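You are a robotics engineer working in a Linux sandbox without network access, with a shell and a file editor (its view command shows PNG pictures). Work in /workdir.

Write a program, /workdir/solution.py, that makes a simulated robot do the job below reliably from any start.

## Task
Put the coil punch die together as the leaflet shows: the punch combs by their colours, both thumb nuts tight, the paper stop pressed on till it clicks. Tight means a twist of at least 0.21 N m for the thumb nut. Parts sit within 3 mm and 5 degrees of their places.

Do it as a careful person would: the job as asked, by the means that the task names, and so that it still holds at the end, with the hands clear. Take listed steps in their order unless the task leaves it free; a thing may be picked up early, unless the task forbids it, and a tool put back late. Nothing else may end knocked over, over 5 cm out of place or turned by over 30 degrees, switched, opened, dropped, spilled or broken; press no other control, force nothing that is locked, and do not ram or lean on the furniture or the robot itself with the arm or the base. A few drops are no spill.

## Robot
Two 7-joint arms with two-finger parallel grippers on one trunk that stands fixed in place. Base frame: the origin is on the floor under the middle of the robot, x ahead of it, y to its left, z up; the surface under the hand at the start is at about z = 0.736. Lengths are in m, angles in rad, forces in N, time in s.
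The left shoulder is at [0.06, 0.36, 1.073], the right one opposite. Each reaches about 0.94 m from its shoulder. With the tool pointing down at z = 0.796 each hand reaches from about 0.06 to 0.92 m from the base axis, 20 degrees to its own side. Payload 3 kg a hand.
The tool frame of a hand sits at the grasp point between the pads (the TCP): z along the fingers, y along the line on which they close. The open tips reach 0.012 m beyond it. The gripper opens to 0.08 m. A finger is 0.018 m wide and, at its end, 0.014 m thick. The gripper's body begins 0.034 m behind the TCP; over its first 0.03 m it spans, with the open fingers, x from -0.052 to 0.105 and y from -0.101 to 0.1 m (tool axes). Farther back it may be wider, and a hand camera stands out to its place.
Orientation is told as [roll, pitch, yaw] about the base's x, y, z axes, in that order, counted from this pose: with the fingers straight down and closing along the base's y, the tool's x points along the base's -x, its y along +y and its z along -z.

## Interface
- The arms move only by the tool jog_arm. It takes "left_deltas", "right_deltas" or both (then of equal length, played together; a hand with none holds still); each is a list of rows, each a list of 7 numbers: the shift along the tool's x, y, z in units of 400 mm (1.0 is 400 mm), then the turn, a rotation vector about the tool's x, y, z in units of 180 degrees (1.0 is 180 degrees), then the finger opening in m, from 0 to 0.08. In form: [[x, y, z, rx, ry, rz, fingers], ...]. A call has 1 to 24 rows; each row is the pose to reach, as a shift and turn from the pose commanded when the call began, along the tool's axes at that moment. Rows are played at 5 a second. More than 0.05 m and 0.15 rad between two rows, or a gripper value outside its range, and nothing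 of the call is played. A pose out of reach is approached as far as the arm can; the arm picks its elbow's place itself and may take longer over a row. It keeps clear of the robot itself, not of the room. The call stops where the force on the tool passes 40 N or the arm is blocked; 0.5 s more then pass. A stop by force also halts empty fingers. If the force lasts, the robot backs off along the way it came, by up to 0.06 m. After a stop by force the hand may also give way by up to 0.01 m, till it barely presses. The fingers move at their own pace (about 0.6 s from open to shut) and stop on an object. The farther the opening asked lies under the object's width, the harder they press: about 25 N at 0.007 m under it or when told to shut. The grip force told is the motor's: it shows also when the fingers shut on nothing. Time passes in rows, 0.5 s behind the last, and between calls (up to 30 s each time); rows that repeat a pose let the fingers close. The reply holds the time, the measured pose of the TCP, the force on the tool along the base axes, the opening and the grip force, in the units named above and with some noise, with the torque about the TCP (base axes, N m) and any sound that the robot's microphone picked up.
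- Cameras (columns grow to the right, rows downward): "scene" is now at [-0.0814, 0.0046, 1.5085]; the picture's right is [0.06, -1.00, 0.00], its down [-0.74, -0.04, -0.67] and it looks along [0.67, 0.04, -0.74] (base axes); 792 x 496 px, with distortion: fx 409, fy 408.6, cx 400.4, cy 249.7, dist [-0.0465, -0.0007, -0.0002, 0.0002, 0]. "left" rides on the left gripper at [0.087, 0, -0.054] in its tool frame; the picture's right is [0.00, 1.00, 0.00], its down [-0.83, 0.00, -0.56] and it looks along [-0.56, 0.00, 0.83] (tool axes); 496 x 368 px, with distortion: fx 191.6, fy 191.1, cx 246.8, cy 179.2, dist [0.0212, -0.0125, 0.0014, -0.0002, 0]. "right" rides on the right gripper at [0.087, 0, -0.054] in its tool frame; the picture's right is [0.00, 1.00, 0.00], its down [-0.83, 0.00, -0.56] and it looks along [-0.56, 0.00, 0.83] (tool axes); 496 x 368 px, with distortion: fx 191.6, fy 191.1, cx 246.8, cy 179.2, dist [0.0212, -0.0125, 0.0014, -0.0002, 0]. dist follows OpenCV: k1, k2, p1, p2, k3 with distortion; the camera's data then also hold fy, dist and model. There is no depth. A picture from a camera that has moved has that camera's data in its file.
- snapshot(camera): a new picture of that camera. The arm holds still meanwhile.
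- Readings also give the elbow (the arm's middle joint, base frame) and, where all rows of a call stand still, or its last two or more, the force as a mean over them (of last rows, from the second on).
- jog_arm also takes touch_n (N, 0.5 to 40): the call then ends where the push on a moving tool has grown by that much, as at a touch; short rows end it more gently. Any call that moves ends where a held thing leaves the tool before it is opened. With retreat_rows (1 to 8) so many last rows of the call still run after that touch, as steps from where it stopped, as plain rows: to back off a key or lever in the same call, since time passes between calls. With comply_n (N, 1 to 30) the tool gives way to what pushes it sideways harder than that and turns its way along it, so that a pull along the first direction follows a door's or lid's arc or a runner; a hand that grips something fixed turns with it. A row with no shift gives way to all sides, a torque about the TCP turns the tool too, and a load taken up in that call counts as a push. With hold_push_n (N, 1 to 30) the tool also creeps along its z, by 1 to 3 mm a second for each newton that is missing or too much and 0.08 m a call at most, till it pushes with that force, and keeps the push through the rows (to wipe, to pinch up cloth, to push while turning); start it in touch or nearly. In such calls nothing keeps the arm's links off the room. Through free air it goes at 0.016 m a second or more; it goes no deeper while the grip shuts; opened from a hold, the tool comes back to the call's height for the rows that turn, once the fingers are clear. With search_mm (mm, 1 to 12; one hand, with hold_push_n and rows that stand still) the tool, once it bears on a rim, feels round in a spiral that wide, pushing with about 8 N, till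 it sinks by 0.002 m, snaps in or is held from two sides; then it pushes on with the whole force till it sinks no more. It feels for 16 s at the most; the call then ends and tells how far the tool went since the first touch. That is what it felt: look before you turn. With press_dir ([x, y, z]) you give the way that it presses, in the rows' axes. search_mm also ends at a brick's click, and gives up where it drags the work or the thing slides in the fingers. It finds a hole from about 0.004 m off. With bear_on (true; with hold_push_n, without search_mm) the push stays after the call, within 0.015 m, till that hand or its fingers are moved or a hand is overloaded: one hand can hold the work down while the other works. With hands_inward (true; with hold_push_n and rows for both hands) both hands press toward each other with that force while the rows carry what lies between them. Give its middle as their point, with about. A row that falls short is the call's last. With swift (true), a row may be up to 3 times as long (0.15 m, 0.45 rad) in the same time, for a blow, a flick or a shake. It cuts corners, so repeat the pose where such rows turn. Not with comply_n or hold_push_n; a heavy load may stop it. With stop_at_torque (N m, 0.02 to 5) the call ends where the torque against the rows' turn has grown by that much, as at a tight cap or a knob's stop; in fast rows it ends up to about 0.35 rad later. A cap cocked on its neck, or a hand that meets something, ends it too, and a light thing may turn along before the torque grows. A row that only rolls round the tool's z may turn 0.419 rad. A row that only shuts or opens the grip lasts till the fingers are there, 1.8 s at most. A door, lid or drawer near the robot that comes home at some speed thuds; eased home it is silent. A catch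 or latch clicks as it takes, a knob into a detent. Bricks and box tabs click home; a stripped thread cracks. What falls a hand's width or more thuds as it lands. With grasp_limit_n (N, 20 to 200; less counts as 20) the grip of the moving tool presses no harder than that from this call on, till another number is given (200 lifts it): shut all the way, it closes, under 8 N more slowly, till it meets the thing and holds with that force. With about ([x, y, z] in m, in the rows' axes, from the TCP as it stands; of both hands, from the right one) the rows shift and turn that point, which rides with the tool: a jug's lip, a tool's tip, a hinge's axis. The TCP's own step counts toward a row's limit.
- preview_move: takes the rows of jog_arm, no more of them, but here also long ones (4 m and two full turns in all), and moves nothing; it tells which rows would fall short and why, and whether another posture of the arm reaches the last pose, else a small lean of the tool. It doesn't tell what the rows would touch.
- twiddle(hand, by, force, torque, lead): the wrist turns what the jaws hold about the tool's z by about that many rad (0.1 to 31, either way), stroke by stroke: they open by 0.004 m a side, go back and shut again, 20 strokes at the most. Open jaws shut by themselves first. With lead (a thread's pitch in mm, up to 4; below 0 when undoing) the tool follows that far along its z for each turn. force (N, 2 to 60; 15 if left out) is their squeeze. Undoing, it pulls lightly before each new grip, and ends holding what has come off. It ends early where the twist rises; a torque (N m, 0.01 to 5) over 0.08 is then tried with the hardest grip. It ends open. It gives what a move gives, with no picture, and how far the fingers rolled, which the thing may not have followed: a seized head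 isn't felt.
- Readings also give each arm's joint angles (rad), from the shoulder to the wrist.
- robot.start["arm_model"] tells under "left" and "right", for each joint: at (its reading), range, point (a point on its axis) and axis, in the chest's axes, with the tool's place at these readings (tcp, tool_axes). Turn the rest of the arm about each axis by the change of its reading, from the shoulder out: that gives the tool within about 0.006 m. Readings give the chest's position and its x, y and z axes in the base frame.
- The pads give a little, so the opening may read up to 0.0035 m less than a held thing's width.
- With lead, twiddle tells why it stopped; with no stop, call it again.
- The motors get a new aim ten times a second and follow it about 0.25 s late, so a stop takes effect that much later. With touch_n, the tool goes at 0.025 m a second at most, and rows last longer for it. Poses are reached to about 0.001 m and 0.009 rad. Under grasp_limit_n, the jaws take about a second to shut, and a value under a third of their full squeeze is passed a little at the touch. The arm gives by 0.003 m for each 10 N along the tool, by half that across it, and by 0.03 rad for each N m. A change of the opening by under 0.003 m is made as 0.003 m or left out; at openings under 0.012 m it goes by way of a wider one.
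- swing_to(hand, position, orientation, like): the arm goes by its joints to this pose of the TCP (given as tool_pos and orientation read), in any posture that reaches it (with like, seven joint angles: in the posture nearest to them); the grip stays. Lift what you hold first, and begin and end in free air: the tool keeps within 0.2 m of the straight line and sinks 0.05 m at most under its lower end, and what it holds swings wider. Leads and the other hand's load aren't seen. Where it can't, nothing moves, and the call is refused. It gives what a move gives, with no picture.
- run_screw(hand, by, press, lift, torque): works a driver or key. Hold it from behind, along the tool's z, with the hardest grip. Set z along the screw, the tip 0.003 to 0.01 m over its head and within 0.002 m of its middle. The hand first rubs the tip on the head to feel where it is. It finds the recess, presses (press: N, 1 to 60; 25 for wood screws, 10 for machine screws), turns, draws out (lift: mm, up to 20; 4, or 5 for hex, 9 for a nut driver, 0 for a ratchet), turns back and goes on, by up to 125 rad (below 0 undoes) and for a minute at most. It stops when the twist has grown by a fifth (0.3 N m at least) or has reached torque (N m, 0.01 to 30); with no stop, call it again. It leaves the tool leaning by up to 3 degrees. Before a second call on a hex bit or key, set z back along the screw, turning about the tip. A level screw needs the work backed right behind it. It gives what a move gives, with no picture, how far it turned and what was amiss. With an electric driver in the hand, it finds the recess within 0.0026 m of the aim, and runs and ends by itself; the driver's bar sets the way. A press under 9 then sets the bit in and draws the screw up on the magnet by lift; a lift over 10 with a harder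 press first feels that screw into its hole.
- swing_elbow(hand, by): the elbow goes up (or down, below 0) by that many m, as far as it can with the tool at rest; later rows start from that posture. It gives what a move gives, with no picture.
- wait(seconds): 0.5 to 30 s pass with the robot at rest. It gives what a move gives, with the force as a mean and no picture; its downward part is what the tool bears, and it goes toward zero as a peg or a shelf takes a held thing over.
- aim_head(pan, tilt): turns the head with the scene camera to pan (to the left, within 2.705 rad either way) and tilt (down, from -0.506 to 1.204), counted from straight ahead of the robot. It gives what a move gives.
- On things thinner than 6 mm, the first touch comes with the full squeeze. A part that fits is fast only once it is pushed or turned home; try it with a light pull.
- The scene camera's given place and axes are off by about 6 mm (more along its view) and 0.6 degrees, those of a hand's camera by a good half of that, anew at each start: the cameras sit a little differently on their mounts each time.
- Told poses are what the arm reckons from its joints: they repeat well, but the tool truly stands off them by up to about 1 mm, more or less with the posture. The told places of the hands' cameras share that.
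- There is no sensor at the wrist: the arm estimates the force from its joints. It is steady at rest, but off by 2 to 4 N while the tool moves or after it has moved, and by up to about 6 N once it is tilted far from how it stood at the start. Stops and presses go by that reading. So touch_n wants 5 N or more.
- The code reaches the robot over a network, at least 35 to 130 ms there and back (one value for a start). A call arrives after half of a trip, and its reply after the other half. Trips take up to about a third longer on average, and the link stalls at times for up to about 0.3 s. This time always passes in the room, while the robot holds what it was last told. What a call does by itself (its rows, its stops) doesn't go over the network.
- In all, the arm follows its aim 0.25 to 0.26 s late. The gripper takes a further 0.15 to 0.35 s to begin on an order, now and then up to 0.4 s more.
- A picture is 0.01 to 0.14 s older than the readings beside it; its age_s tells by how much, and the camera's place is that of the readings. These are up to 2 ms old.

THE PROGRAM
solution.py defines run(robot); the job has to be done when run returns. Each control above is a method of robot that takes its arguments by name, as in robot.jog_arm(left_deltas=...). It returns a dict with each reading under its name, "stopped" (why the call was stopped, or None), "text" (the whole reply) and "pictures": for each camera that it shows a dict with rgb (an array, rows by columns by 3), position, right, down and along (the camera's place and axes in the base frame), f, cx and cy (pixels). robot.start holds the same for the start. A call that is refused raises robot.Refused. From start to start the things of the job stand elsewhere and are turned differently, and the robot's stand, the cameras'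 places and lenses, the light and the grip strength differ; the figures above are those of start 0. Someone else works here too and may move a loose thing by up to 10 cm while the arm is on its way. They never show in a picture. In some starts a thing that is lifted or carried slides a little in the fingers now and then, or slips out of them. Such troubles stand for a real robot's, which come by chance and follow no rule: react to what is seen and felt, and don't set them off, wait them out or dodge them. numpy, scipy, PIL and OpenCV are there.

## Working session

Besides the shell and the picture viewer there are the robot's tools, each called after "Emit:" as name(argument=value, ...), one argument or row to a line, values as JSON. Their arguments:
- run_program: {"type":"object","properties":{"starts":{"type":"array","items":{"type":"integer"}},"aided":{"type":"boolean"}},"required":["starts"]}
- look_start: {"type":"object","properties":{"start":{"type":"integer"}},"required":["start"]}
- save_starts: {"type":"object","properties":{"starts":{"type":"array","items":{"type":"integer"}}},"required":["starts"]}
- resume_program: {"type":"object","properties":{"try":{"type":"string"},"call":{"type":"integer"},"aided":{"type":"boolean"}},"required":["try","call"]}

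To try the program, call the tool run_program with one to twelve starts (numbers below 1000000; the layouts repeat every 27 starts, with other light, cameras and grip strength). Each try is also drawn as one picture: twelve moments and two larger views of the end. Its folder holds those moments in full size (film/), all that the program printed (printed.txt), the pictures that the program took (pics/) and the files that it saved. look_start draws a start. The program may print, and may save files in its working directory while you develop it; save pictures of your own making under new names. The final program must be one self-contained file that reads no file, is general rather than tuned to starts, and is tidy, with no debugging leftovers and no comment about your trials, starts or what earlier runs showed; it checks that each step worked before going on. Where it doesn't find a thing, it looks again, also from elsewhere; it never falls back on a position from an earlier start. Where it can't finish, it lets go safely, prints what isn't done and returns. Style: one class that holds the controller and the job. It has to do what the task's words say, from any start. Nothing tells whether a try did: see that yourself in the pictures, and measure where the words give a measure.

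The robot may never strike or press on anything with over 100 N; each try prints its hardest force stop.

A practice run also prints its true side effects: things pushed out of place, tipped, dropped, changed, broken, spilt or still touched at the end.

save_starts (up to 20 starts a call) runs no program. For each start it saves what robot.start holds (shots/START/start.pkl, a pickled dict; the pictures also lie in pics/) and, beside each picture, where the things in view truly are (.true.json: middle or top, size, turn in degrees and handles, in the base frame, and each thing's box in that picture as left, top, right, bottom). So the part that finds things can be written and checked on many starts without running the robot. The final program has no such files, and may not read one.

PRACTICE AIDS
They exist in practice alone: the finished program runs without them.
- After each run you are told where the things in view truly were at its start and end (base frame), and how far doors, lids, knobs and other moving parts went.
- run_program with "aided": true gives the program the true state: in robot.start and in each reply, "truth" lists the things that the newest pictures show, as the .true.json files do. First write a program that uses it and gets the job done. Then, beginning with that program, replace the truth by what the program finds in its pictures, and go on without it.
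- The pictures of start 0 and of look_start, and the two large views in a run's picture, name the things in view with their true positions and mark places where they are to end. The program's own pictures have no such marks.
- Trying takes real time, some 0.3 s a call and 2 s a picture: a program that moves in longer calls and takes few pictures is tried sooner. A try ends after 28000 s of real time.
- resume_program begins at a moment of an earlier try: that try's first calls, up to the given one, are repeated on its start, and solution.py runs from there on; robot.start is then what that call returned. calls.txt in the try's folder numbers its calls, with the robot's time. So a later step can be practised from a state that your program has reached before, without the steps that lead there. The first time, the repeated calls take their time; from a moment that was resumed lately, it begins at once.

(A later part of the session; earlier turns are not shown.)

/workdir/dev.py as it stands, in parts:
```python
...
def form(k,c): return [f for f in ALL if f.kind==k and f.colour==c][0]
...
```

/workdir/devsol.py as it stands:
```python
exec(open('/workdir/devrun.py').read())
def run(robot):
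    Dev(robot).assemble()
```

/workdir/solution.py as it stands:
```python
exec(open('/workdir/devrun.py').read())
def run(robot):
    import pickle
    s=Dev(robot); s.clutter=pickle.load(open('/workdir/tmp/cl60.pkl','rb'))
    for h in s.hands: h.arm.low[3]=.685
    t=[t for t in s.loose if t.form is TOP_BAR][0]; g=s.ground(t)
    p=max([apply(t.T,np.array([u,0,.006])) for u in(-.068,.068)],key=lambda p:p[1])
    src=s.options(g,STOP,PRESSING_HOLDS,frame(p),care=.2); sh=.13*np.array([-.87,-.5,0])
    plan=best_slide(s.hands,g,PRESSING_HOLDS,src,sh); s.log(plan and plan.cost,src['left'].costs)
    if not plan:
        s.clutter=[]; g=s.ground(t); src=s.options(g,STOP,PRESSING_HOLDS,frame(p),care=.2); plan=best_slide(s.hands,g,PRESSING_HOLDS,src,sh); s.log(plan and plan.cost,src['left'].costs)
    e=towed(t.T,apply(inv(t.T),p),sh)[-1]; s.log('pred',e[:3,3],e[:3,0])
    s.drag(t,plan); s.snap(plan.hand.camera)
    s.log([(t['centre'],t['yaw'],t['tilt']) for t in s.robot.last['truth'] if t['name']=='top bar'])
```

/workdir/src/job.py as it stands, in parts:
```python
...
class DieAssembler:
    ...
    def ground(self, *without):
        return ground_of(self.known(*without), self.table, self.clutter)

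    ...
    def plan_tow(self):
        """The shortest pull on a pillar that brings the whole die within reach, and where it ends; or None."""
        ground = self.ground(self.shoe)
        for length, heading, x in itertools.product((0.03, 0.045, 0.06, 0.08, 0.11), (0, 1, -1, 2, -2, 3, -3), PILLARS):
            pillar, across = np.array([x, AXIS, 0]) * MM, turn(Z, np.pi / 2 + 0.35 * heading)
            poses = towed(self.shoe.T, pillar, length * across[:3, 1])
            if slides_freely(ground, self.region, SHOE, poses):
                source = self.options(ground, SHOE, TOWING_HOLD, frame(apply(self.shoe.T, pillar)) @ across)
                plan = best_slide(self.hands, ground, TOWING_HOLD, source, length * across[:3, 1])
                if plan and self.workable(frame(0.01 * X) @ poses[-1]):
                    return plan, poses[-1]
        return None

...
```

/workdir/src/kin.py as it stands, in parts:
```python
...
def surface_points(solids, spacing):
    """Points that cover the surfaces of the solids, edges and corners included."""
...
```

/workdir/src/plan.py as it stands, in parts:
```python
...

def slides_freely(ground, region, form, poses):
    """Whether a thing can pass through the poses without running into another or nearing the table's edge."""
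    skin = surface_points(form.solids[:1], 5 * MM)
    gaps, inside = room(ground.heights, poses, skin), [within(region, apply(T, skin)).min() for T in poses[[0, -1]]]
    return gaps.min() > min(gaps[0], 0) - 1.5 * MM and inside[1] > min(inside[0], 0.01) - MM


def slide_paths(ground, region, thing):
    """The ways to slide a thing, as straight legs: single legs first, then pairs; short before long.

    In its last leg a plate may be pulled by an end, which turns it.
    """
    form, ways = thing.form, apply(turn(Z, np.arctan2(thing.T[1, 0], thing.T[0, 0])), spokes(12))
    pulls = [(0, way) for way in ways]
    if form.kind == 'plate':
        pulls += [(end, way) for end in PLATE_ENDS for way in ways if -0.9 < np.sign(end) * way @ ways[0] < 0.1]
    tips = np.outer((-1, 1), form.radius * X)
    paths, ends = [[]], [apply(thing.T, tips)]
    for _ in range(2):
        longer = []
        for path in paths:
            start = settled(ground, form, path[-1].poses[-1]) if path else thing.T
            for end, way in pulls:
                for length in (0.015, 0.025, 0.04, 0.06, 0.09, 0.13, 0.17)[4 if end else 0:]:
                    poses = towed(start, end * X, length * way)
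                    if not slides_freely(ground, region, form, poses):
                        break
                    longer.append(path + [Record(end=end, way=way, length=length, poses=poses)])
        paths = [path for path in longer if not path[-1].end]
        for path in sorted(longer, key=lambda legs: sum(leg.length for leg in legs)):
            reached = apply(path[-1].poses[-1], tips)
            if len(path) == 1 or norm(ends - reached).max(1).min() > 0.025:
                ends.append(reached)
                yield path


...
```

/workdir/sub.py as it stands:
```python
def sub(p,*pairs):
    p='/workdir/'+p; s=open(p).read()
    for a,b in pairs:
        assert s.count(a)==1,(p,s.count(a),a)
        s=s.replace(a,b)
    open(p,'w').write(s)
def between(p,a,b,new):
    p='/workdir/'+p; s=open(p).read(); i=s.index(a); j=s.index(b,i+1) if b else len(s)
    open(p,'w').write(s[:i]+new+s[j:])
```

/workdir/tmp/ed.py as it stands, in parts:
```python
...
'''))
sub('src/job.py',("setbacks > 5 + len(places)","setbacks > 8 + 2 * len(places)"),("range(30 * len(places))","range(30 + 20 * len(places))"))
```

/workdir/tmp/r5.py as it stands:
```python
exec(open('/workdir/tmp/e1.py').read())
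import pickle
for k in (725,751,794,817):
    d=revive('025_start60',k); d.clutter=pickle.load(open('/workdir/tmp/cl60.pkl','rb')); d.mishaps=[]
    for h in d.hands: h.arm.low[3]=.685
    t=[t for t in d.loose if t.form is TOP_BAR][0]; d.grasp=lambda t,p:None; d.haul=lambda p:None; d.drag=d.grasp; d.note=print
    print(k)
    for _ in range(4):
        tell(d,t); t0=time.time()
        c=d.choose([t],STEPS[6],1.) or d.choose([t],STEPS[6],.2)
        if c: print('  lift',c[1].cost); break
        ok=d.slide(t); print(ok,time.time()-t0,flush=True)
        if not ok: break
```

```bash
cd /workdir && export OMP_NUM_THREADS=1 && cat > tmp/s1.py <<'E'
import sys; sys.path.insert(0,'/workdir')
from sub import *
sub('src/plan.py',('''def slides_freely(ground, region, form, poses):
    """Whether a thing can pass through the poses without running into another or nearing the table's edge."""
    skin = surface_points(form.solids[:1], 5 * MM)
''','''def slides_freely(ground, region, skin, poses):
    """Whether a thing's skin can pass through the poses without running into another or nearing the table's edge."""
'''),
("In its last leg a plate may be pulled by an end, which turns it.","In its last leg a plate may be pulled by an end; its other half then swings round behind it."),
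("    tips = np.outer((-1, 1), form.radius * X)\n","    skin, tips = surface_points(form.solids[:1], 5 * MM), np.outer((-1, 1), form.radius * X)\n"),
("(0.015, 0.025, 0.04, 0.06, 0.09, 0.13, 0.17)[4 if end else 0:]","(0.015, 0.025, 0.04, 0.06, 0.085, 0.115, 0.145, 0.175)[4 if end else 0:]"),
("if not slides_freely(ground, region, form, poses):","if not slides_freely(ground, region, skin[skin[:, 0] * end >= 0], poses):"))
sub('src/job.py',("slides_freely(ground, self.region, SHOE, poses)","slides_freely(ground, self.region, skin, poses)"),
("        ground = self.ground(self.shoe)\n","        ground, skin = self.ground(self.shoe), surface_points(SHOE.solids[:1], 5 * MM)\n"))
E
python tmp/s1.py; timeout 560 python tmp/r5.py
```

```text
725
plate steel [0.933 0.313 0.011] z [0.28 0.   0.96] x [-0.03  1.    0.01] r0.71
SLIDE plate 0 [-0.001  0.04   0.   ] 3.3398382571304213
True 26.760961532592773
plate steel [0.932 0.353 0.006] z [0. 0. 1.] x [-0.03  1.   -0.  ] r0.71
SLIDE plate 0 [-0.085 -0.003  0.   ] 6.244270051789482
True 28.98480248451233
plate steel [0.88  0.359 0.006] z [0. 0. 1.] x [-0.51  0.86 -0.  ] r0.71
  lift 3.2692802788158075
751
plate steel [0.934 0.427 0.007] z [-0.01  0.    1.  ] x [-0.03  1.   -0.  ] r0.83
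SLIDE plate 0 [-0.098 -0.061  0.   ] 6.9093054262092135
True 39.20318031311035
plate steel [0.879 0.382 0.007] z [-0.01 -0.    1.  ] x [-0.65  0.76 -0.  ] r0.83
  lift 1.5397343508236816
794
plate steel [0.941 0.439 0.007] z [-0.01  0.    1.  ] x [-0.03  1.   -0.  ] r0.86
SLIDE plate 0 [-0.124 -0.076  0.   ] 10.73647386169539
True 50.52383470535278
plate steel [0.869 0.386 0.007] z [-0.01 -0.    1.  ] x [-0.77  0.63 -0.  ] r0.86
  lift 1.2111519188962578
817
plate steel [0.838 0.477 0.007] z [ 0. -0.  1.] x [ 0.87  0.48 -0.  ] r0.74
SLIDE plate 0 [-0.044 -0.073  0.   ] 1.6667835138500648
True 12.105552196502686
plate steel [0.795 0.405 0.007] z [ 0. -0.  1.] x [ 0.87  0.48 -0.  ] r0.74
  lift 1.1187674048478324
```

```bash
cd /workdir && export OMP_NUM_THREADS=1 && cat > tmp/s1.py <<'E'
import sys; sys.path.insert(0,'/workdir')
from sub import *
sub('src/plan.py',("skin[skin[:, 0] * end >= 0]","skin[skin[:, 0] * np.sign(end) > -0.05]"),("its other half then","its other end then"))
E
python tmp/s1.py; sed -i 's/for k in (725,751,794,817)/for k in (725,)/' tmp/r5.py; python tmp/r5.py; (python tmp/p6.py 0 3 3 4 4 9 9 11 11 17 17 | cut -c1-300); cp devsol.py solution.py
```

```text
725
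plate steel [0.933 0.313 0.011] z [0.28 0.   0.96] x [-0.03  1.    0.01] r0.71
SLIDE plate 0 [-0.005  0.145  0.   ] 3.4936763440031493
True 17.86765146255493
plate steel [0.928 0.458 0.006] z [0. 0. 1.] x [-0.03  1.   -0.  ] r0.71
SLIDE plate 0 [-0.085 -0.003  0.   ] 6.193982054820878
True 45.308109521865845
plate steel [0.877 0.448 0.006] z [-0. -0.  1.] x [ 0.45  0.89 -0.  ] r0.71
  lift 3.6981597378566975
holds 4.9s [921, 959, 959, 1411, 10760, 10778, 10790, 1237, 854, 3284, 1428]
3 14+63s  <SLIDE plate 0.04 [ 0.013 -0.007  0.   ] 1.45> coR>spot 3.0/7.3 w24 coL>seat 2.8/2.8 w24 <SLIDE plate 0 [-0.003  0.04   0.   ] 1.53> stR>spot 1.4/3.4 w20
4 15+42s  plL>seat 3.5/3.5 w36 coR>seat 3.7/3.7 w24 <SLIDE plate 0.04 [-0.012  0.022  0.   ] 1.43>
9 14+64s  <SLIDE pan 0 [-0.02   0.014  0.   ] 1.9> coR>spot 3.4/7.9 w45 coR>seat 3.0/3.0 w24 coR>spot 3.4/8.4 w41 coR>seat 3.5/3.5 w24
11 14+46s  <SLIDE ring 0 [-0.035  0.02   0.   ] 2.09> coR>spot 1.5/6.2 w24 coL>seat 3.1/3.1 w24
17 14+49s  <SLIDE plate 0 [-0.008 -0.013  0.   ] 1.52> coR>seat 3.1/3.1 w24 coR>spot 3.3/7.8 w43 coL>seat 3.0/3.0 w24
```

Emit:
run_program(
  starts=[81,83,87,99,100,102,103,105],
  aided=true,
)

```text
start 81: the program ran to its end; ended at 1633 s after 847 calls; force stops 0; side effects: none; picture: runs/028_start81/film.png
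truly, at the start (base frame, m): die shoe middle [0.639, -0.027, 0.792], turned -2.0 degrees; chip pan middle [0.654, 0.091, 0.745], turned -29.0 degrees; die plate middle [0.566, 0.336, 0.763], turned -96.0 degrees; guide plate middle [0.489, 0.344, 0.747], turned -84.0 degrees; top bar middle [0.702, 0.174, 0.742], turned 168.0 degrees; punch comb middle [0.635, -0.146, 0.754], turned -36.0 degrees; punch comb middle [0.665, -0.241, 0.772], turned -96.0 degrees; punch comb middle [0.584, -0.342, 0.755], turned 29.0 degrees; punch comb middle [0.61, -0.28, 0.754], turned -175.0 degrees; punch comb middle [0.634, -0.184, 0.754], turned 97.0 degrees; spacer ring middle [0.565, -0.135, 0.749], turned -84.0 degrees; pillar sleeve middle [0.506, -0.21, 0.756], turned 66.0 degrees; spacer ring middle [0.568, -0.212, 0.749], turned -96.0 degrees; pillar sleeve middle [0.792, -0.329, 0.746], turned 1.0 degrees; thumb nut middle [0.561, -0.259, 0.755], turned -78.0 degrees; thumb nut middle [0.494, -0.293, 0.755], turned -155.0 degrees
truly, at the end (base frame, m): die shoe middle [0.639, -0.027, 0.792], turned -2.0 degrees; chip pan middle [0.639, -0.015, 0.761], turned 178.0 degrees; die plate middle [0.639, -0.015, 0.777], turned -2.0 degrees; guide plate middle [0.639, -0.015, 0.793], turned -2.0 degrees; top bar middle [0.639, -0.014, 0.826], turned 178.0 degrees; punch comb middle [0.59, -0.013, 0.799], turned -2.0 degrees; punch comb middle [0.664, -0.016, 0.798], turned 178.0 degrees; punch comb middle [0.639, -0.015, 0.797], turned 178.0 degrees; punch comb middle [0.614, -0.014, 0.798], turned 179.0 degrees; punch comb middle [0.689, -0.017, 0.799], turned -2.0 degrees; pillar sleeve middle [0.724, -0.018, 0.81], turned 14.0 degrees; pillar sleeve middle [0.554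, -0.011, 0.81], turned 113.0 degrees; thumb nut middle [0.554, -0.012, 0.841], turned -38.0 degrees; thumb nut middle [0.724, -0.018, 0.841], turned -175.0 degrees; paper stop middle [0.565, -0.055, 0.772], turned -107.0 degrees; binding disc middle [0.624, 0.628, 0.762], turned -96.0 degrees
The die is put together.

start 83: the program ran to its end; ended at 2710 s after 1460 calls; force stops 0; side effects: none; picture: runs/028_start83/film.png
truly, at the start (base frame, m): die shoe middle [0.74, 0.168, 0.794], turned -124.0 degrees; chip pan middle [0.576, 0.197, 0.746], turned 109.0 degrees; die plate middle [0.618, 0.435, 0.764], turned -83.0 degrees; guide plate middle [0.696, 0.449, 0.765], turned -81.0 degrees; top bar middle [0.777, 0.454, 0.765], turned -83.0 degrees; punch comb middle [0.861, 0.009, 0.755], turned -38.0 degrees; punch comb middle [0.803, -0.077, 0.755], turned 28.0 degrees; punch comb middle [0.821, -0.196, 0.755], turned -177.0 degrees; punch comb middle [0.693, -0.071, 0.755], turned 93.0 degrees; punch comb middle [0.87, -0.078, 0.755], turned 117.0 degrees; spacer ring middle [0.748, -0.022, 0.76], turned -83.0 degrees; pillar sleeve middle [0.687, 0.033, 0.748], turned 12.0 degrees; spacer ring middle [0.75, -0.131, 0.75], turned -77.0 degrees; pillar sleeve middle [0.572, 0.057, 0.748], turned 163.0 degrees; thumb nut middle [0.684, -0.172, 0.756], turned -120.0 degrees; thumb nut middle [0.744, -0.229, 0.756], turned 166.0 degrees
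truly, at the end (base frame, m): die shoe middle [0.739, 0.168, 0.794], turned -124.0 degrees; chip pan middle [0.749, 0.162, 0.762], turned 55.0 degrees; die plate middle [0.749, 0.161, 0.778], turned -124.0 degrees; guide plate middle [0.749, 0.161, 0.795], turned -124.0 degrees; top bar middle [0.749, 0.162, 0.828], turned -124.0 degrees; thumb nut middle [0.797, 0.232, 0.843], turned -152.0 degrees; thumb nut middle [0.701, 0.091, 0.843], turned 29.0 degrees; paper stop middle [0.755, 0.245, 0.773], turned 116.0 degrees; binding disc middle [0.613, 0.733, 0.763], turned -83.0 degrees; binding disc middle [0.607, 0.778, 0.763], turned -83.0 degrees
The die is put together.

start 87: the program ran to its end; ended at 2241 s after 1138 calls; force stops 1, the hardest at 117 N; side effects: none; picture: runs/028_start87/film.png
truly, at the start (base frame, m): die shoe middle [0.779, -0.048, 0.805], turned -9.0 degrees; chip pan middle [0.588, 0.077, 0.758], turned 104.0 degrees; die plate middle [0.706, 0.26, 0.776], turned -95.0 degrees; guide plate middle [0.817, 0.254, 0.777], turned -96.0 degrees; top bar middle [0.933, 0.314, 0.76], turned -88.0 degrees; punch comb middle [0.868, -0.183, 0.769], turned 135.0 degrees; punch comb middle [0.833, -0.322, 0.767], turned 177.0 degrees; punch comb middle [0.833, -0.388, 0.767], turned -67.0 degrees; punch comb middle [0.875, -0.373, 0.77], turned 51.0 degrees; punch comb middle [0.758, -0.288, 0.767], turned 73.0 degrees; spacer ring middle [0.736, -0.213, 0.772], turned -95.0 degrees; pillar sleeve middle [0.659, -0.455, 0.76], turned -6.0 degrees; spacer ring middle [0.7, -0.319, 0.762], turned -78.0 degrees; pillar sleeve middle [0.635, -0.206, 0.769], turned 27.0 degrees; thumb nut middle [0.682, -0.252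, 0.768], turned -96.0 degrees; thumb nut middle [0.754, -0.396, 0.768], turned -137.0 degrees
truly, at the end (base frame, m): die shoe middle [0.701, -0.045, 0.805], turned 4.0 degrees; die plate middle [0.7, -0.034, 0.79], turned -176.0 degrees; guide plate middle [0.7, -0.033, 0.807], turned 4.0 degrees; top bar middle [0.7, -0.033, 0.84], turned 3.0 degrees; thumb nut middle [0.615, -0.038, 0.855], turned -91.0 degrees; thumb nut middle [0.785, -0.028, 0.855], turned -134.0 degrees; paper stop middle [0.63, -0.081, 0.785], turned 93.0 degrees
The die is put together.

start 99: the program ran to its end; ended at 1756 s after 953 calls; force stops 0; side effects: none; picture: runs/028_start99/film.png
truly, at the start (base frame, m): die shoe middle [0.761, 0.262, 0.793], turned 100.0 degrees; chip pan middle [0.549, 0.168, 0.746], turned 35.0 degrees; die plate middle [0.56, 0.487, 0.764], turned -86.0 degrees; guide plate middle [0.613, 0.496, 0.765], turned -84.0 degrees; top bar middle [0.723, 0.505, 0.765], turned -85.0 degrees; punch comb middle [0.794, -0.006, 0.749], turned 93.0 degrees; punch comb middle [0.757, -0.064, 0.773], turned -86.0 degrees; punch comb middle [0.664, -0.113, 0.755], turned 63.0 degrees; punch comb middle [0.723, -0.14, 0.755], turned -117.0 degrees; punch comb middle [0.727, 0.024, 0.755], turned 4.0 degrees; spacer ring middle [0.626, 0.004, 0.75], turned -81.0 degrees; pillar sleeve middle [0.861, -0.129, 0.747], turned 166.0 degrees; spacer ring middle [0.715, -0.057, 0.75], turned -95.0 degrees; pillar sleeve middle [0.844, 0.099, 0.747], turned 112.0 degrees; thumb nut middle [0.592, -0.079, 0.756], turned 135.0 degrees; thumb nut middle [0.632, -0.214, 0.75], turned -87.0 degrees
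truly, at the end (base frame, m): die shoe middle [0.76, 0.262, 0.793], turned 100.0 degrees; chip pan middle [0.748, 0.26, 0.762], turned -80.0 degrees; die plate middle [0.749, 0.26, 0.778], turned -80.0 degrees; guide plate middle [0.749, 0.26, 0.795], turned -80.0 degrees; top bar middle [0.748, 0.26, 0.828], turned -80.0 degrees; punch comb middle [0.74, 0.309, 0.8], turned 101.0 degrees; punch comb middle [0.753, 0.236, 0.799], turned 100.0 degrees; thumb nut middle [0.733, 0.344, 0.843], turned 147.0 degrees; thumb nut middle [0.764, 0.176, 0.843], turned 25.0 degrees; paper stop middle [0.804, 0.196, 0.773], turned 90.0 degrees; binding disc middle [0.568, 0.785, 0.763], turned -86.0 degrees; binding disc middle [0.564, 0.831, 0.763], turned -86.0 degrees
The die is put together.

start 100: the program ran to its end; ended at 1630 s after 814 calls; force stops 0; side effects: none; picture: runs/028_start100/film.png
truly, at the start (base frame, m): die shoe middle [0.541, 0.169, 0.788], turned 78.0 degrees; chip pan middle [0.421, 0.304, 0.74], turned -81.0 degrees; die plate middle [0.529, 0.423, 0.758], turned -93.0 degrees; guide plate middle [0.59, 0.417, 0.759], turned -92.0 degrees; top bar middle [0.67, 0.413, 0.759], turned -92.0 degrees; punch comb middle [0.595, 0.003, 0.752], turned 5.0 degrees; punch comb middle [0.613, -0.137, 0.749], turned -177.0 degrees; punch comb middle [0.708, -0.24, 0.754], turned -57.0 degrees; punch comb middle [0.662, -0.219, 0.763], turned 107.0 degrees; punch comb middle [0.669, -0.098, 0.749], turned -174.0 degrees; spacer ring middle [0.471, -0.061, 0.744], turned -88.0 degrees; pillar sleeve middle [0.673, 0.089, 0.742], turned 98.0 degrees; spacer ring middle [0.521, -0.102, 0.744], turned -112.0 degrees; pillar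 sleeve middle [0.443, 0.193, 0.742], turned 161.0 degrees; thumb nut middle [0.558, -0.212, 0.75], turned -127.0 degrees; thumb nut middle [0.469, -0.298, 0.746], turned 170.0 degrees
truly, at the end (base frame, m): die shoe middle [0.541, 0.169, 0.788], turned 78.0 degrees; chip pan middle [0.529, 0.171, 0.756], turned -102.0 degrees; die plate middle [0.529, 0.171, 0.772], turned -102.0 degrees; guide plate middle [0.529, 0.171, 0.789], turned -102.0 degrees; top bar middle [0.529, 0.171, 0.822], turned -102.0 degrees; pillar sleeve middle [0.511, 0.089, 0.806], turned 83.0 degrees; thumb nut middle [0.511, 0.088, 0.837], turned -138.0 degrees; thumb nut middle [0.547, 0.254, 0.837], turned 43.0 degrees; paper stop middle [0.556, 0.091, 0.767], turned -42.0 degrees; binding disc middle [0.552, 0.715, 0.758], turned -92.0 degrees; binding disc middle [0.554, 0.761, 0.758], turned -92.0 degrees; binding disc middle [0.556, 0.806, 0.758], turned -92.0 degrees; binding disc middle [0.633, 0.734, 0.758], turned -92.0 degrees
The die is put together.

start 102: the program ran to its end; ended at 1767 s after 907 calls; force stops 0; side effects: none; picture: runs/028_start102/film.png
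truly, at the start (base frame, m): die shoe middle [0.672, 0.101, 0.796], turned 16.0 degrees; chip pan middle [0.5, 0.302, 0.749], turned -95.0 degrees; die plate middle [0.603, 0.404, 0.767], turned -84.0 degrees; guide plate middle [0.835, 0.489, 0.746], turned -60.0 degrees; top bar middle [0.743, 0.418, 0.768], turned -86.0 degrees; punch comb middle [0.765, -0.076, 0.758], turned -58.0 degrees; punch comb middle [0.74, -0.188, 0.767], turned 27.0 degrees; punch comb middle [0.777, -0.267, 0.758], turned -160.0 degrees; punch comb middle [0.772, -0.222, 0.762], turned -26.0 degrees; punch comb middle [0.865, -0.127, 0.76], turned -60.0 degrees; spacer ring middle [0.729, -0.079, 0.753], turned -80.0 degrees; pillar sleeve middle [0.578, -0.302, 0.75], turned 98.0 degrees; spacer ring middle [0.758, -0.123, 0.753], turned -91.0 degrees; pillar sleeve middle [0.661, -0.318, 0.75], turned 112.0 degrees; thumb nut middle [0.645, -0.113, 0.759], turned -132.0 degrees; thumb nut middle [0.655, -0.204, 0.759], turned 11.0 degrees
truly, at the end (base frame, m): die shoe middle [0.672, 0.101, 0.796], turned 16.0 degrees; die plate middle [0.669, 0.113, 0.781], turned 16.0 degrees; guide plate middle [0.669, 0.113, 0.798], turned 16.0 degrees; top bar middle [0.669, 0.112, 0.831], turned 16.0 degrees; pillar sleeve middle [0.587, 0.088, 0.814], turned 73.0 degrees; thumb nut middle [0.587, 0.089, 0.846], turned -147.0 degrees; thumb nut middle [0.75, 0.137, 0.846], turned 13.0 degrees; paper stop middle [0.612, 0.051, 0.776], turned -59.0 degrees; binding disc middle [0.59, 0.695, 0.766], turned -84.0 degrees; binding disc middle [0.585, 0.741, 0.766], turned -84.0 degrees; binding disc middle [0.579, 0.787, 0.766], turned -84.0 degrees
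The die is put together.

start 103: the program ran to its end; ended at 2911 s after 1477 calls; force stops 0; side effects: none; picture: runs/028_start103/film.png
truly, at the start (base frame, m): die shoe middle [0.735, 0.156, 0.797], turned -86.0 degrees; chip pan middle [0.553, 0.117, 0.749], turned -97.0 degrees; die plate middle [0.573, 0.435, 0.767], turned -83.0 degrees; guide plate middle [0.483, 0.473, 0.746], turned 78.0 degrees; top bar middle [0.792, 0.481, 0.755], turned 16.0 degrees; punch comb middle [0.727, -0.008, 0.758], turned -41.0 degrees; punch comb middle [0.76, -0.123, 0.777], turned -87.0 degrees; punch comb middle [0.846, -0.269, 0.763], turned 59.0 degrees; punch comb middle [0.816, -0.191, 0.762], turned -68.0 degrees; punch comb middle [0.795, -0.081, 0.758], turned -69.0 degrees; spacer ring middle [0.675, -0.031, 0.763], turned -87.0 degrees; pillar sleeve middle [0.836, 0.114, 0.751], turned 13.0 degrees; spacer ring middle [0.636, -0.134, 0.753], turned -97.0 degrees; pillar sleeve middle [0.51, 0.227, 0.751], turned -154.0 degrees; thumb nut middle [0.616, -0.077, 0.759], turned -99.0 degrees; thumb nut middle [0.618, -0.211, 0.759], turned -54.0 degrees
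truly, at the end (base frame, m): die shoe middle [0.735, 0.156, 0.797], turned -86.0 degrees; chip pan middle [0.747, 0.156, 0.765], turned -86.0 degrees; die plate middle [0.747, 0.157, 0.781], turned -86.0 degrees; guide plate middle [0.747, 0.157, 0.798], turned 94.0 degrees; top bar middle [0.747, 0.156, 0.831], turned -86.0 degrees; punch comb middle [0.75, 0.107, 0.804], turned 94.0 degrees; punch comb middle [0.745, 0.181, 0.803], turned -86.0 degrees; punch comb middle [0.747, 0.157, 0.802], turned 94.0 degrees; punch comb middle [0.748, 0.132, 0.803], turned -86.0 degrees; punch comb middle [0.743, 0.206, 0.804], turned 94.0 degrees; pillar sleeve middle [0.752, 0.072, 0.815], turned 107.0 degrees; pillar sleeve middle [0.741, 0.242, 0.815], turned -153.0 degrees; thumb nut middle [0.741, 0.241, 0.846], turned -91.0 degrees; thumb nut middle [0.752, 0.072, 0.846], turned -61.0 degrees; paper stop middle [0.754, -0.309, 0.751], turned 132.0 degrees; binding disc middle [0.588, 0.73, 0.767], turned -87.0 degrees
Not done: paper stop

start 105: the program ran to its end; ended at 2499 s after 1328 calls; force stops 0; side effects: none; picture: runs/028_start105/film.png
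truly, at the start (base frame, m): die shoe middle [0.665, 0.1, 0.789], turned -94.0 degrees; chip pan middle [0.517, 0.176, 0.742], turned 166.0 degrees; die plate middle [0.569, 0.417, 0.76], turned -97.0 degrees; guide plate middle [0.458, 0.36, 0.739], turned -107.0 degrees; top bar middle [0.794, 0.429, 0.747], turned -167.0 degrees; punch comb middle [0.75, -0.035, 0.753], turned 17.0 degrees; punch comb middle [0.683, -0.173, 0.751], turned -35.0 degrees; punch comb middle [0.671, -0.272, 0.751], turned -14.0 degrees; punch comb middle [0.722, -0.251, 0.755], turned 50.0 degrees; punch comb middle [0.723, -0.112, 0.753], turned -137.0 degrees; spacer ring middle [0.634, -0.099, 0.746], turned -77.0 degrees; pillar sleeve middle [0.498, 0.073, 0.743], turned -83.0 degrees; spacer ring middle [0.507, -0.124, 0.751], turned -82.0 degrees; pillar sleeve middle [0.389, -0.131, 0.743], turned 60.0 degrees; thumb nut middle [0.577, -0.204, 0.752], turned -110.0 degrees; thumb nut middle [0.59, -0.297, 0.746], turned -178.0 degrees
truly, at the end (base frame, m): die shoe middle [0.665, 0.1, 0.789], turned -94.0 degrees; chip pan middle [0.676, 0.1, 0.758], turned 86.0 degrees; die plate middle [0.676, 0.099, 0.774], turned -94.0 degrees; guide plate middle [0.676, 0.099, 0.791], turned -94.0 degrees; top bar middle [0.676, 0.099, 0.824], turned 86.0 degrees; punch comb middle [0.678, 0.124, 0.795], turned 86.0 degrees; punch comb middle [0.673, 0.05, 0.796], turned -94.0 degrees; spacer ring middle [0.682, 0.184, 0.782], turned -153.0 degrees; pillar sleeve middle [0.683, 0.185, 0.807], turned 101.0 degrees; thumb nut middle [0.682, 0.184, 0.839], turned -93.0 degrees; thumb nut middle [0.671, 0.015, 0.839], turned -161.0 degrees; paper stop middle [0.638, 0.175, 0.769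], turned 160.0 degrees; binding disc middle [0.635, 0.708, 0.759], turned -97.0 degrees
The die is put together.
```

```bash
cd /workdir && cat sm; ./sm 028 | cut -c1-220
```

```text
#!/bin/bash
# usage: sm NNN ; summary of all tries of a run
for d in /workdir/runs/$1*; do echo "== $(basename $d) plans $(grep -c PLAN $d/log.txt)"; /workdir/lg $d | grep -E -A0 'SETBACK|HUNT|NOT SEATED|END|REFUSED|SLIDE|DRAG' | grep -v '^--' | cut -c1-170 | head -${2:-12}; grep -A14 CRASH $d/log.txt | tail -7; done
== 028_start100 plans 18
 814 1630 146 END []
== 028_start102 plans 21
 96 188 85 HUNT sleeve [0.727 -0.156 0.74]
 216 370 96 SETBACK the part is not where it was
 444 735 125 SETBACK the part is not where it was
 907 1767 169 END []
== 028_start103 plans 17
 97 184 78 HUNT comb [0.675 -0.127 0.74]
 412 683 111 SETBACK the part has slipped out of the jaws
 413 684 111 HUNT comb [0.792 -0.082 0.793]
 482 802 123 SETBACK the part is not where it was
 771 1556 154 HUNT stop [0.934 0.553 0.764]
 961 1848 207 SETBACK the part is not to be seen
 962 1849 207 HUNT stop [0.735 0.156 0.74]
1149 2146 250 SETBACK the part is not to be seen
1150 2148 250 HUNT stop [0.735 0.156 0.74]
1253 2316 300 SLIDE stop 0 [-0.007 0.145 0.] 3.336948716138958
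1257 2347 300 SETBACK the part is not where it was
1264 2358 321 SLIDE stop 0 [-0.011 0.059 0.] 3.7517110805855163
== 028_start105 plans 19
 522 841 136 SETBACK the part is not where it was
 533 855 138 HUNT sleeve [0.498 0.074 0.743]
 768 1601 160 HUNT stop [1.034 0.237 0.756]
 800 1653 166 SETBACK the jaws did not close on the part
 814 1674 168 HUNT stop [0.939 0.207 0.958]
1023 2017 227 SETBACK the part is not to be seen
1024 2018 227 HUNT stop [0.665 0.101 0.733]
1266 2405 266 SETBACK the part is not where it was
1328 2499 271 END []
== 028_start81 plans 19
 95 186 58 SETBACK the part is not where it was
 384 598 90 SLIDE comb 0 [0.002 0.025 0.] 1.5183205161172346
 847 1633 144 END []
== 028_start83 plans 27
 147 277 69 SETBACK the part has slipped out of the jaws
 148 278 69 HUNT plate [0.751 0.159 0.834]
 654 1049 137 SETBACK the part does not go home
 708 1129 144 SETBACK the part has slipped out of the jaws
 709 1130 144 HUNT comb [0.573 -0.08 0.822]
 796 1247 183 SLIDE comb 0 [0.016 0.114 0.] 3.840147444136544
 827 1332 187 HUNT comb [0.87 0.114 0.745]
 862 1390 206 SLIDE comb 0 [0.019 -0.035 0.] 2.8223156707812738
 941 1521 235 SLIDE comb 0 [-0.031 0.025 0.] 3.613929881605811
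1201 1930 281 SETBACK the part has slipped out of the jaws
1202 1931 281 HUNT nut [0.752 -0.09 0.83]
1460 2710 314 END []
== 028_start87 plans 21
 87 153 92 DRAG [-0.103 -0.038 0.] [0.681 -0.059 0.748]
 120 237 112 DRAG [-0.045 0. 0.] [0.696 -0.044 0.748]
 325 562 140 SETBACK the spacer ring is not home yet
 532 847 157 SETBACK the part is not where it was
 856 1312 236 SLIDE plate 0 [-0.005 0.145 0.] 3.50652593562541
 884 1388 264 SLIDE plate 0 [-0.019 0.083 0.] 2.9399498316628208
 908 1452 274 SLIDE plate 0 [-0.08 -0.028 0.] 3.00504754831894
1138 2241 293 END []
== 028_start99 plans 23
 161 280 73 SETBACK the part is not where it was
 173 294 74 HUNT ring [0.626 0.004 0.749]
 305 485 86 SETBACK the part is not where it was
 867 1626 174 SETBACK the part cannot be put there as it is held
 953 1756 182 END []
```

```bash
cd /workdir && ./lg 028_start87 | grep -n -i -B12 -A10 "force\|blocked" | cut -c1-330 | head -70
```

```text
198- 832 1280 211 pick v154 [-0. 0.2 -0.2] [-0. -0.4 -0.2] 0.78 88.75
199- 835 1285 211 down [0.1 0.2 0.1] F2 w45.5 
200- 841 1290 211 load v156 [0.3 0.2 -0.7] [0. 1. -0.] r0.72 0.02 0.02 0.72 0.73
201- 841 1290 211 route n3 in 0.12(0.12,0.25) top 0.19 
202- 847 1297 211 load v157 [-0.2 0. -0.2] [0. 0.4 -0.] r0.69 0.16 0.18 0.69 0.71
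203- 847 1297 211 die v157 [-0.2 0.1 -0.1] [-0. -0. 0.1] r0.68 328.75 0.68 0.69
204- 849 1301 211 down [0.2 0.4 0.1] F3 w21.1 
205- 850 1306 212 down [0.1 0. 0.8] F3 w21.1 
206- 855 1311 212 seat v158 [0.2 0.6 -0.4] [-1.1 1.9 -0.] r0.68
207- 856 1312 236 SLIDE plate 0 [-0.005 0.145 0.] 3.50652593562541
208- 865 1353 236 pick v159 [-0. 0.9 -0.4] [0.1 -0.1 -0.3] 0.90 111.00
209- 868 1361 236 down [0.1 0.1 3.1] F-1 w0.0 STOP
210: 869 1365 236 <jog_arm> stops so far: 1, the hardest at 117 N /  the force on the tool passed its limit at 117 N (the readings are from after the stop) (M)
211- 883 1385 238 found plate steel v160-162 [0.926 0.327 0.013] 0.60
212- 883 1385 238 found plate steel v160-162 [0.926 0.327 0.013] 0.60
213- 884 1388 264 SLIDE plate 0 [-0.019 0.083 0.] 2.9399498316628208
214- 888 1417 264 pick v163 [-0.1 0.2 0.4] [0.4 -1.6 -0.] 0.71 176.00
215- 891 1425 264 down [1.3 0.8 4.1] F4 w0.0 
216- 907 1450 265 found plate steel v164-166 [0.911 0.41 0.007] 0.77
217- 907 1450 265 found plate steel v164-166 [0.911 0.41 0.007] 0.77
218- 908 1452 274 SLIDE plate 0 [-0.08 -0.028 0.] 3.00504754831894
219- 912 1467 274 pick v167 [-0.3 0.2 0.2] [-0.3 0.9 0.1] 0.82 71.25
220- 916 1476 274 down [0.5 -0.1 2.2] F3 w0.0 
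```

```bash
cd /workdir && ./lg 028_start103 | grep -n "stop\|SETB" | cut -c1-190 | tail -70;  ./lg 028_start105 | grep -n "stop\|SETB" | cut -c1-190 | tail -45
```

```text
237:1004 1910 218 found stop white v193-196 [0.903 0.121 0.025] 0.33 [0.901 0.194 0.038] 0.31 [0.903 0.184 0.024] 0.28
238:1015 1931 220 found stop white v197-198 [0.934 0.095 0.064] 0.33 [0.924 0.079 0.034] 0.23
239:1015 1931 220 found stop white v197-198 [0.934 0.095 0.064] 0.33
240:1033 1955 223 found stop white v199-202
241:1053 1987 228 found stop white v203-206 [0.96 0.01 0.109] 0.31 [0.927 0.088 0.047] 0.29 [0.924 -0.002 0.009] 0.28
242:1061 2007 230 found stop white v207-207 [0.945 0.015 0.086] 0.33 [0.959 0.04 0.116] 0.29 [0.925 0.02 0.048] 0.27
243:1061 2007 230 found stop white v207-207 [0.962 0.017 0.109] 0.36
244:1076 2027 232 found stop white v208-211
245:1091 2051 235 found stop white v212-215
246:1106 2073 241 found stop white v216-219 [0.931 0.551 0.024] 0.29 [0.969 0.558 0.024] 0.21
247:1115 2089 244 found stop white v220-222 [0.935 0.554 0.022] 0.27 [0.932 0.57 0.013] 0.25
248:1115 2089 244 found stop white v220-222 [0.931 0.552 0.024] 0.30
249:1131 2113 247 found stop white v223-226
250:1148 2143 250 found stop white v227-230
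251:1149 2146 250 SETBACK the part is not to be seen
252:1150 2148 250 HUNT stop [0.735 0.156 0.74]
253:1170 2178 252 found stop white v231-234
254:1184 2201 255 found stop white v235-238
255:1197 2218 261 found stop white v239-242 [0.899 0.116 0.029] 0.35 [0.912 0.084 0.014] 0.33 [0.903 0.185 0.025] 0.28
256:1208 2240 264 found stop white v243-244 [0.939 0.095 0.074] 0.32 [0.93 0.093 0.056] 0.29 [0.938 0.119 0.069] 0.27
257:1208 2240 264 found stop white v243-244 [0.939 0.095 0.074] 0.32
258:1225 2263 266 found stop white v245-248
259:1244 2292 272 found stop white v249-252 [0.904 0.124 0.022] 0.36 [0.91 0.079 0.02] 0.32 [0.927 0.088 0.047] 0.29
260:1252 2313 274 found stop white v253-253 [0.93 0.095 0.067] 0.40 [0.919 0.085 0.042] 0.28 [0.915 0.141 0.03] 0.23
261:1252 2313 274 found stop white v253-253 [0.903 0.121 0.025] 0.43
262:1253 2316 300 SLIDE stop 0 [-0.007 0.145 0.] 3.336948716138958
264:1257 2347 300 SETBACK the part is not where it was
265:1263 2355 302 found stop white v255-255 [0.92 0.094 0.062] 0.46 [0.915 0.141 0.03] 0.23
266:1263 2355 302 found stop white v255-255 [0.92 0.094 0.062] 0.46
267:1264 2358 321 SLIDE stop 0 [-0.011 0.059 0.] 3.7517110805855163
269:1267 2380 321 SETBACK the part is not where it was
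270:1277 2391 326 found stop white v257-259 [0.938 0.114 0.071] 0.34 [0.905 0.12 0.021] 0.33 [0.961 0.114 0.11] 0.28
271:1277 2391 326 found stop white v257-259 [0.938 0.114 0.071] 0.34
272:1278 2397 326 HUNT stop [0.919 0.093 0.8]
273:1295 2420 329 found stop white v260-263 [1.016 0.22 0.22] 0.40 [0.928 -0.011 0.021] 0.35 [0.926 0.088 0.047] 0.23
274:1295 2420 329 found stop white NO VIEWS
275:1312 2448 334 found stop white v264-267 [0.972 0.119 0.139] 0.30 [0.924 0.014 0.048] 0.27 [0.972 0.092 0.133] 0.22
276:1318 2458 337 found stop white v268-269 [0.974 0.114 0.134] 0.35 [0.966 0.095 0.131] 0.33 [1.018 0.115 0.223] 0.30
277:1318 2458 337 found stop white v268-269 [0.974 0.114 0.134] 0.35
278:1330 2475 343 found stop white v270-273 [0.902 0.113 0.026] 0.35 [0.907 0.188 0.032] 0.31
279:1341 2496 346 found stop white v274-275 [0.943 0.093 0.083] 0.32 [0.943 0.12 0.082] 0.28
280:1341 2496 346 found stop white v274-275 [0.943 0.093 0.083] 0.32
281:1358 2522 349 found stop white v276-279
282:1375 2546 353 found stop white v280-283 [0.735 0.209 0.117] 0.24
283:1386 2562 355 found stop white v284-286
284:1386 2562 355 found stop white v284-286
285:1402 2585 357 found stop white v287-290
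286:1419 2610 364 found stop white v291-294 [0.955 0.582 0.018] 0.30 [0.931 0.552 0.023] 0.29 [0.948 0.541 0.025] 0.23
287:1425 2623 369 found stop white v295-296 [0.963 0.566 0.018] 0.44 [0.961 0.606 0.013] 0.37 [0.975 0.58 0.01] 0.36
288:1425 2623 369 found stop white v295-296 [0.963 0.566 0.018] 0.44
289:1426 2629 423 SETBACK no hand can take hold of the part
290:1433 2666 427 found stop white v297-298 [0.918 0.606 0.024] 0.39 [0.934 0.553 0.021] 0.36 [0.967 0.583 0.013] 0.36
291:1433 2666 427 found stop white v297-298 [0.963 0.569 0.017] 0.47
292:1434 2670 480 SETBACK no hand can take hold of the part
293:1441 2707 483 found stop white v299-300 [0.961 0.579 0.017] 0.35 [0.937 0.554 0.022] 0.35
294:1441 2707 483 found stop white v299-300 [0.964 0.569 0.017] 0.46
295:1442 2712 534 SETBACK no hand can take hold of the part
296:1449 2748 538 found stop white v301-302 [0.974 0.571 0.011] 0.39 [0.935 0.554 0.021] 0.35 [0.916 0.606 0.026] 0.34
297:1449 2748 538 found stop white v301-302 [0.964 0.569 0.017] 0.49
298:1450 2752 589 SETBACK no hand can take hold of the part
299:1457 2789 592 found stop white v303-304 [0.967 0.57 0.016] 0.41 [0.935 0.554 0.021] 0.35 [0.956 0.551 0.019] 0.28
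300:1457 2789 592 found stop white v303-304 [0.964 0.569 0.017] 0.46
301:1458 2793 642 SETBACK no hand can take hold of the part
302:1465 2829 646 found stop white v305-306 [0.964 0.577 0.016] 0.38 [0.935 0.554 0.02] 0.34 [0.958 0.551 0.013] 0.29
303:1465 2829 646 found stop white v305-306 [0.964 0.569 0.017] 0.47
304:1466 2834 695 SETBACK no hand can take hold of the part
305:1473 2871 699 found stop white v307-308 [0.924 0.608 0.021] 0.37 [0.935 0.554 0.021] 0.37 [0.968 0.584 0.012] 0.36
306:1473 2871 699 found stop white v307-308 [0.962 0.568 0.018] 0.48
307:1474 2875 757 SETBACK no hand can take hold of the part
308:1477 2911 757 END ['paper stop']
216: 827 1688 173 found stop white v141-144 [0.931 0.211 0.213] 0.53 [0.822 0.222 0.036] 0.32 [0.825 0.205 0.025] 0.28
217: 836 1703 175 found stop white v145-147 [0.892 0.203 0.14] 0.21
218: 836 1703 175 found stop white v145-147 [0.928 0.208 0.216] 0.24
219: 851 1725 179 found stop white v148-151 [0.876 0.207 0.108] 0.37 [0.858 0.205 0.075] 0.28
220: 864 1746 182 found stop white v152-154 [0.891 0.206 0.146] 0.30 [0.835 0.214 0.032] 0.23
221: 864 1746 182 found stop white v152-154 [0.891 0.206 0.146] 0.30
222: 870 1757 184 found stop white v155-155 [0.958 0.483 0.021] 0.41 [0.968 0.51 0.011] 0.35 [1.053 0.477 0.01] 0.35
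223: 879 1771 189 found stop white v156-158 [0.941 0.484 0.014] 0.32 [0.948 0.532 0.02] 0.25 [0.957 0.466 0.02] 0.23
224: 879 1771 189 found stop white v156-158 [0.941 0.484 0.014] 0.32
225: 899 1806 195 found stop white v159-162 [0.936 -0.017 0.2] 0.33 [0.839 -0.05 0.014] 0.30 [0.835 -0.028 0.019] 0.29
226: 918 1843 199 found stop white v163-165 [0.94 0.028 0.209] 0.37 [0.904 0.004 0.152] 0.29 [0.899 0.003 0.134] 0.23
227: 918 1843 199 found stop white v163-165 [0.94 0.028 0.209] 0.37
228: 937 1876 201 found stop white v166-169 [0.667 -0.019 0.02] 0.24
229: 957 1909 204 found stop white v170-172
230: 957 1909 204 found stop white v170-172
231: 979 1943 207 found stop white v173-176 [0.777 0.39 0.016] 0.24
232: 988 1958 210 found stop white v177-179
233: 988 1958 210 found stop white v177-179
234:1001 1976 216 found stop white v180-183 [0.933 0.504 0.014] 0.44 [0.947 0.485 0.009] 0.39 [0.971 0.533 0.018] 0.34
235:1010 1992 220 found stop white v184-186 [0.945 0.519 0.008] 0.30 [0.945 0.496 0.009] 0.30 [0.946 0.478 0.01] 0.27
236:1010 1992 220 found stop white v184-186 [0.945 0.519 0.008] 0.30
237:1013 2000 222 found stop white v187-187 [0.948 0.486 0.023] 0.49 [1.026 0.548 0.016] 0.28 [1.054 0.548 0.009] 0.25
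238:1022 2011 227 found stop white v188-190 [0.931 0.52 0.02] 0.30 [0.946 0.485 0.009] 0.30
239:1022 2011 227 found stop white v188-190 [0.931 0.52 0.02] 0.30
240:1023 2017 227 SETBACK the part is not to be seen
241:1024 2018 227 HUNT stop [0.665 0.101 0.733]
242:1041 2041 230 found stop white v191-194
243:1059 2071 233 found stop white v195-198
244:1073 2092 235 found stop white v199-202
245:1088 2113 239 found stop white v203-206 [0.936 -0.02 0.199] 0.32 [0.837 -0.174 0.02] 0.28
246:1107 2149 244 found stop white v207-209 [0.94 0.028 0.209] 0.35 [0.905 0.003 0.153] 0.30 [0.943 0.002 0.215] 0.20
247:1107 2149 244 found stop white v207-209 [0.94 0.028 0.209] 0.35
248:1126 2181 247 found stop white v210-213 [0.777 0.39 0.016] 0.21
249:1135 2196 250 found stop white v214-216
250:1135 2196 250 found stop white v214-216
251:1153 2222 253 found stop white v217-220
252:1171 2253 257 found stop white v221-224 [0.858 0.205 0.075] 0.28
253:1184 2275 260 found stop white v225-227 [0.829 0.203 0.027] 0.25
254:1184 2275 260 found stop white v225-227 [0.829 0.203 0.027] 0.25
255:1201 2299 263 found stop white v228-231
256:1220 2331 264 found stop white v232-235 [0.536 -0.306 0.01] 0.59
257:1231 2346 264 found stop white v236-238 [0.536 -0.306 0.011] 0.67
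258:1232 2348 265 PLAN stop white right > seat c1.4/1.4 w20 lean -21>70 drop 0
269:1266 2405 266 SETBACK the part is not where it was
270:1282 2424 267 found stop white v244-246 [0.638 0.176 0.036] 0.68
```

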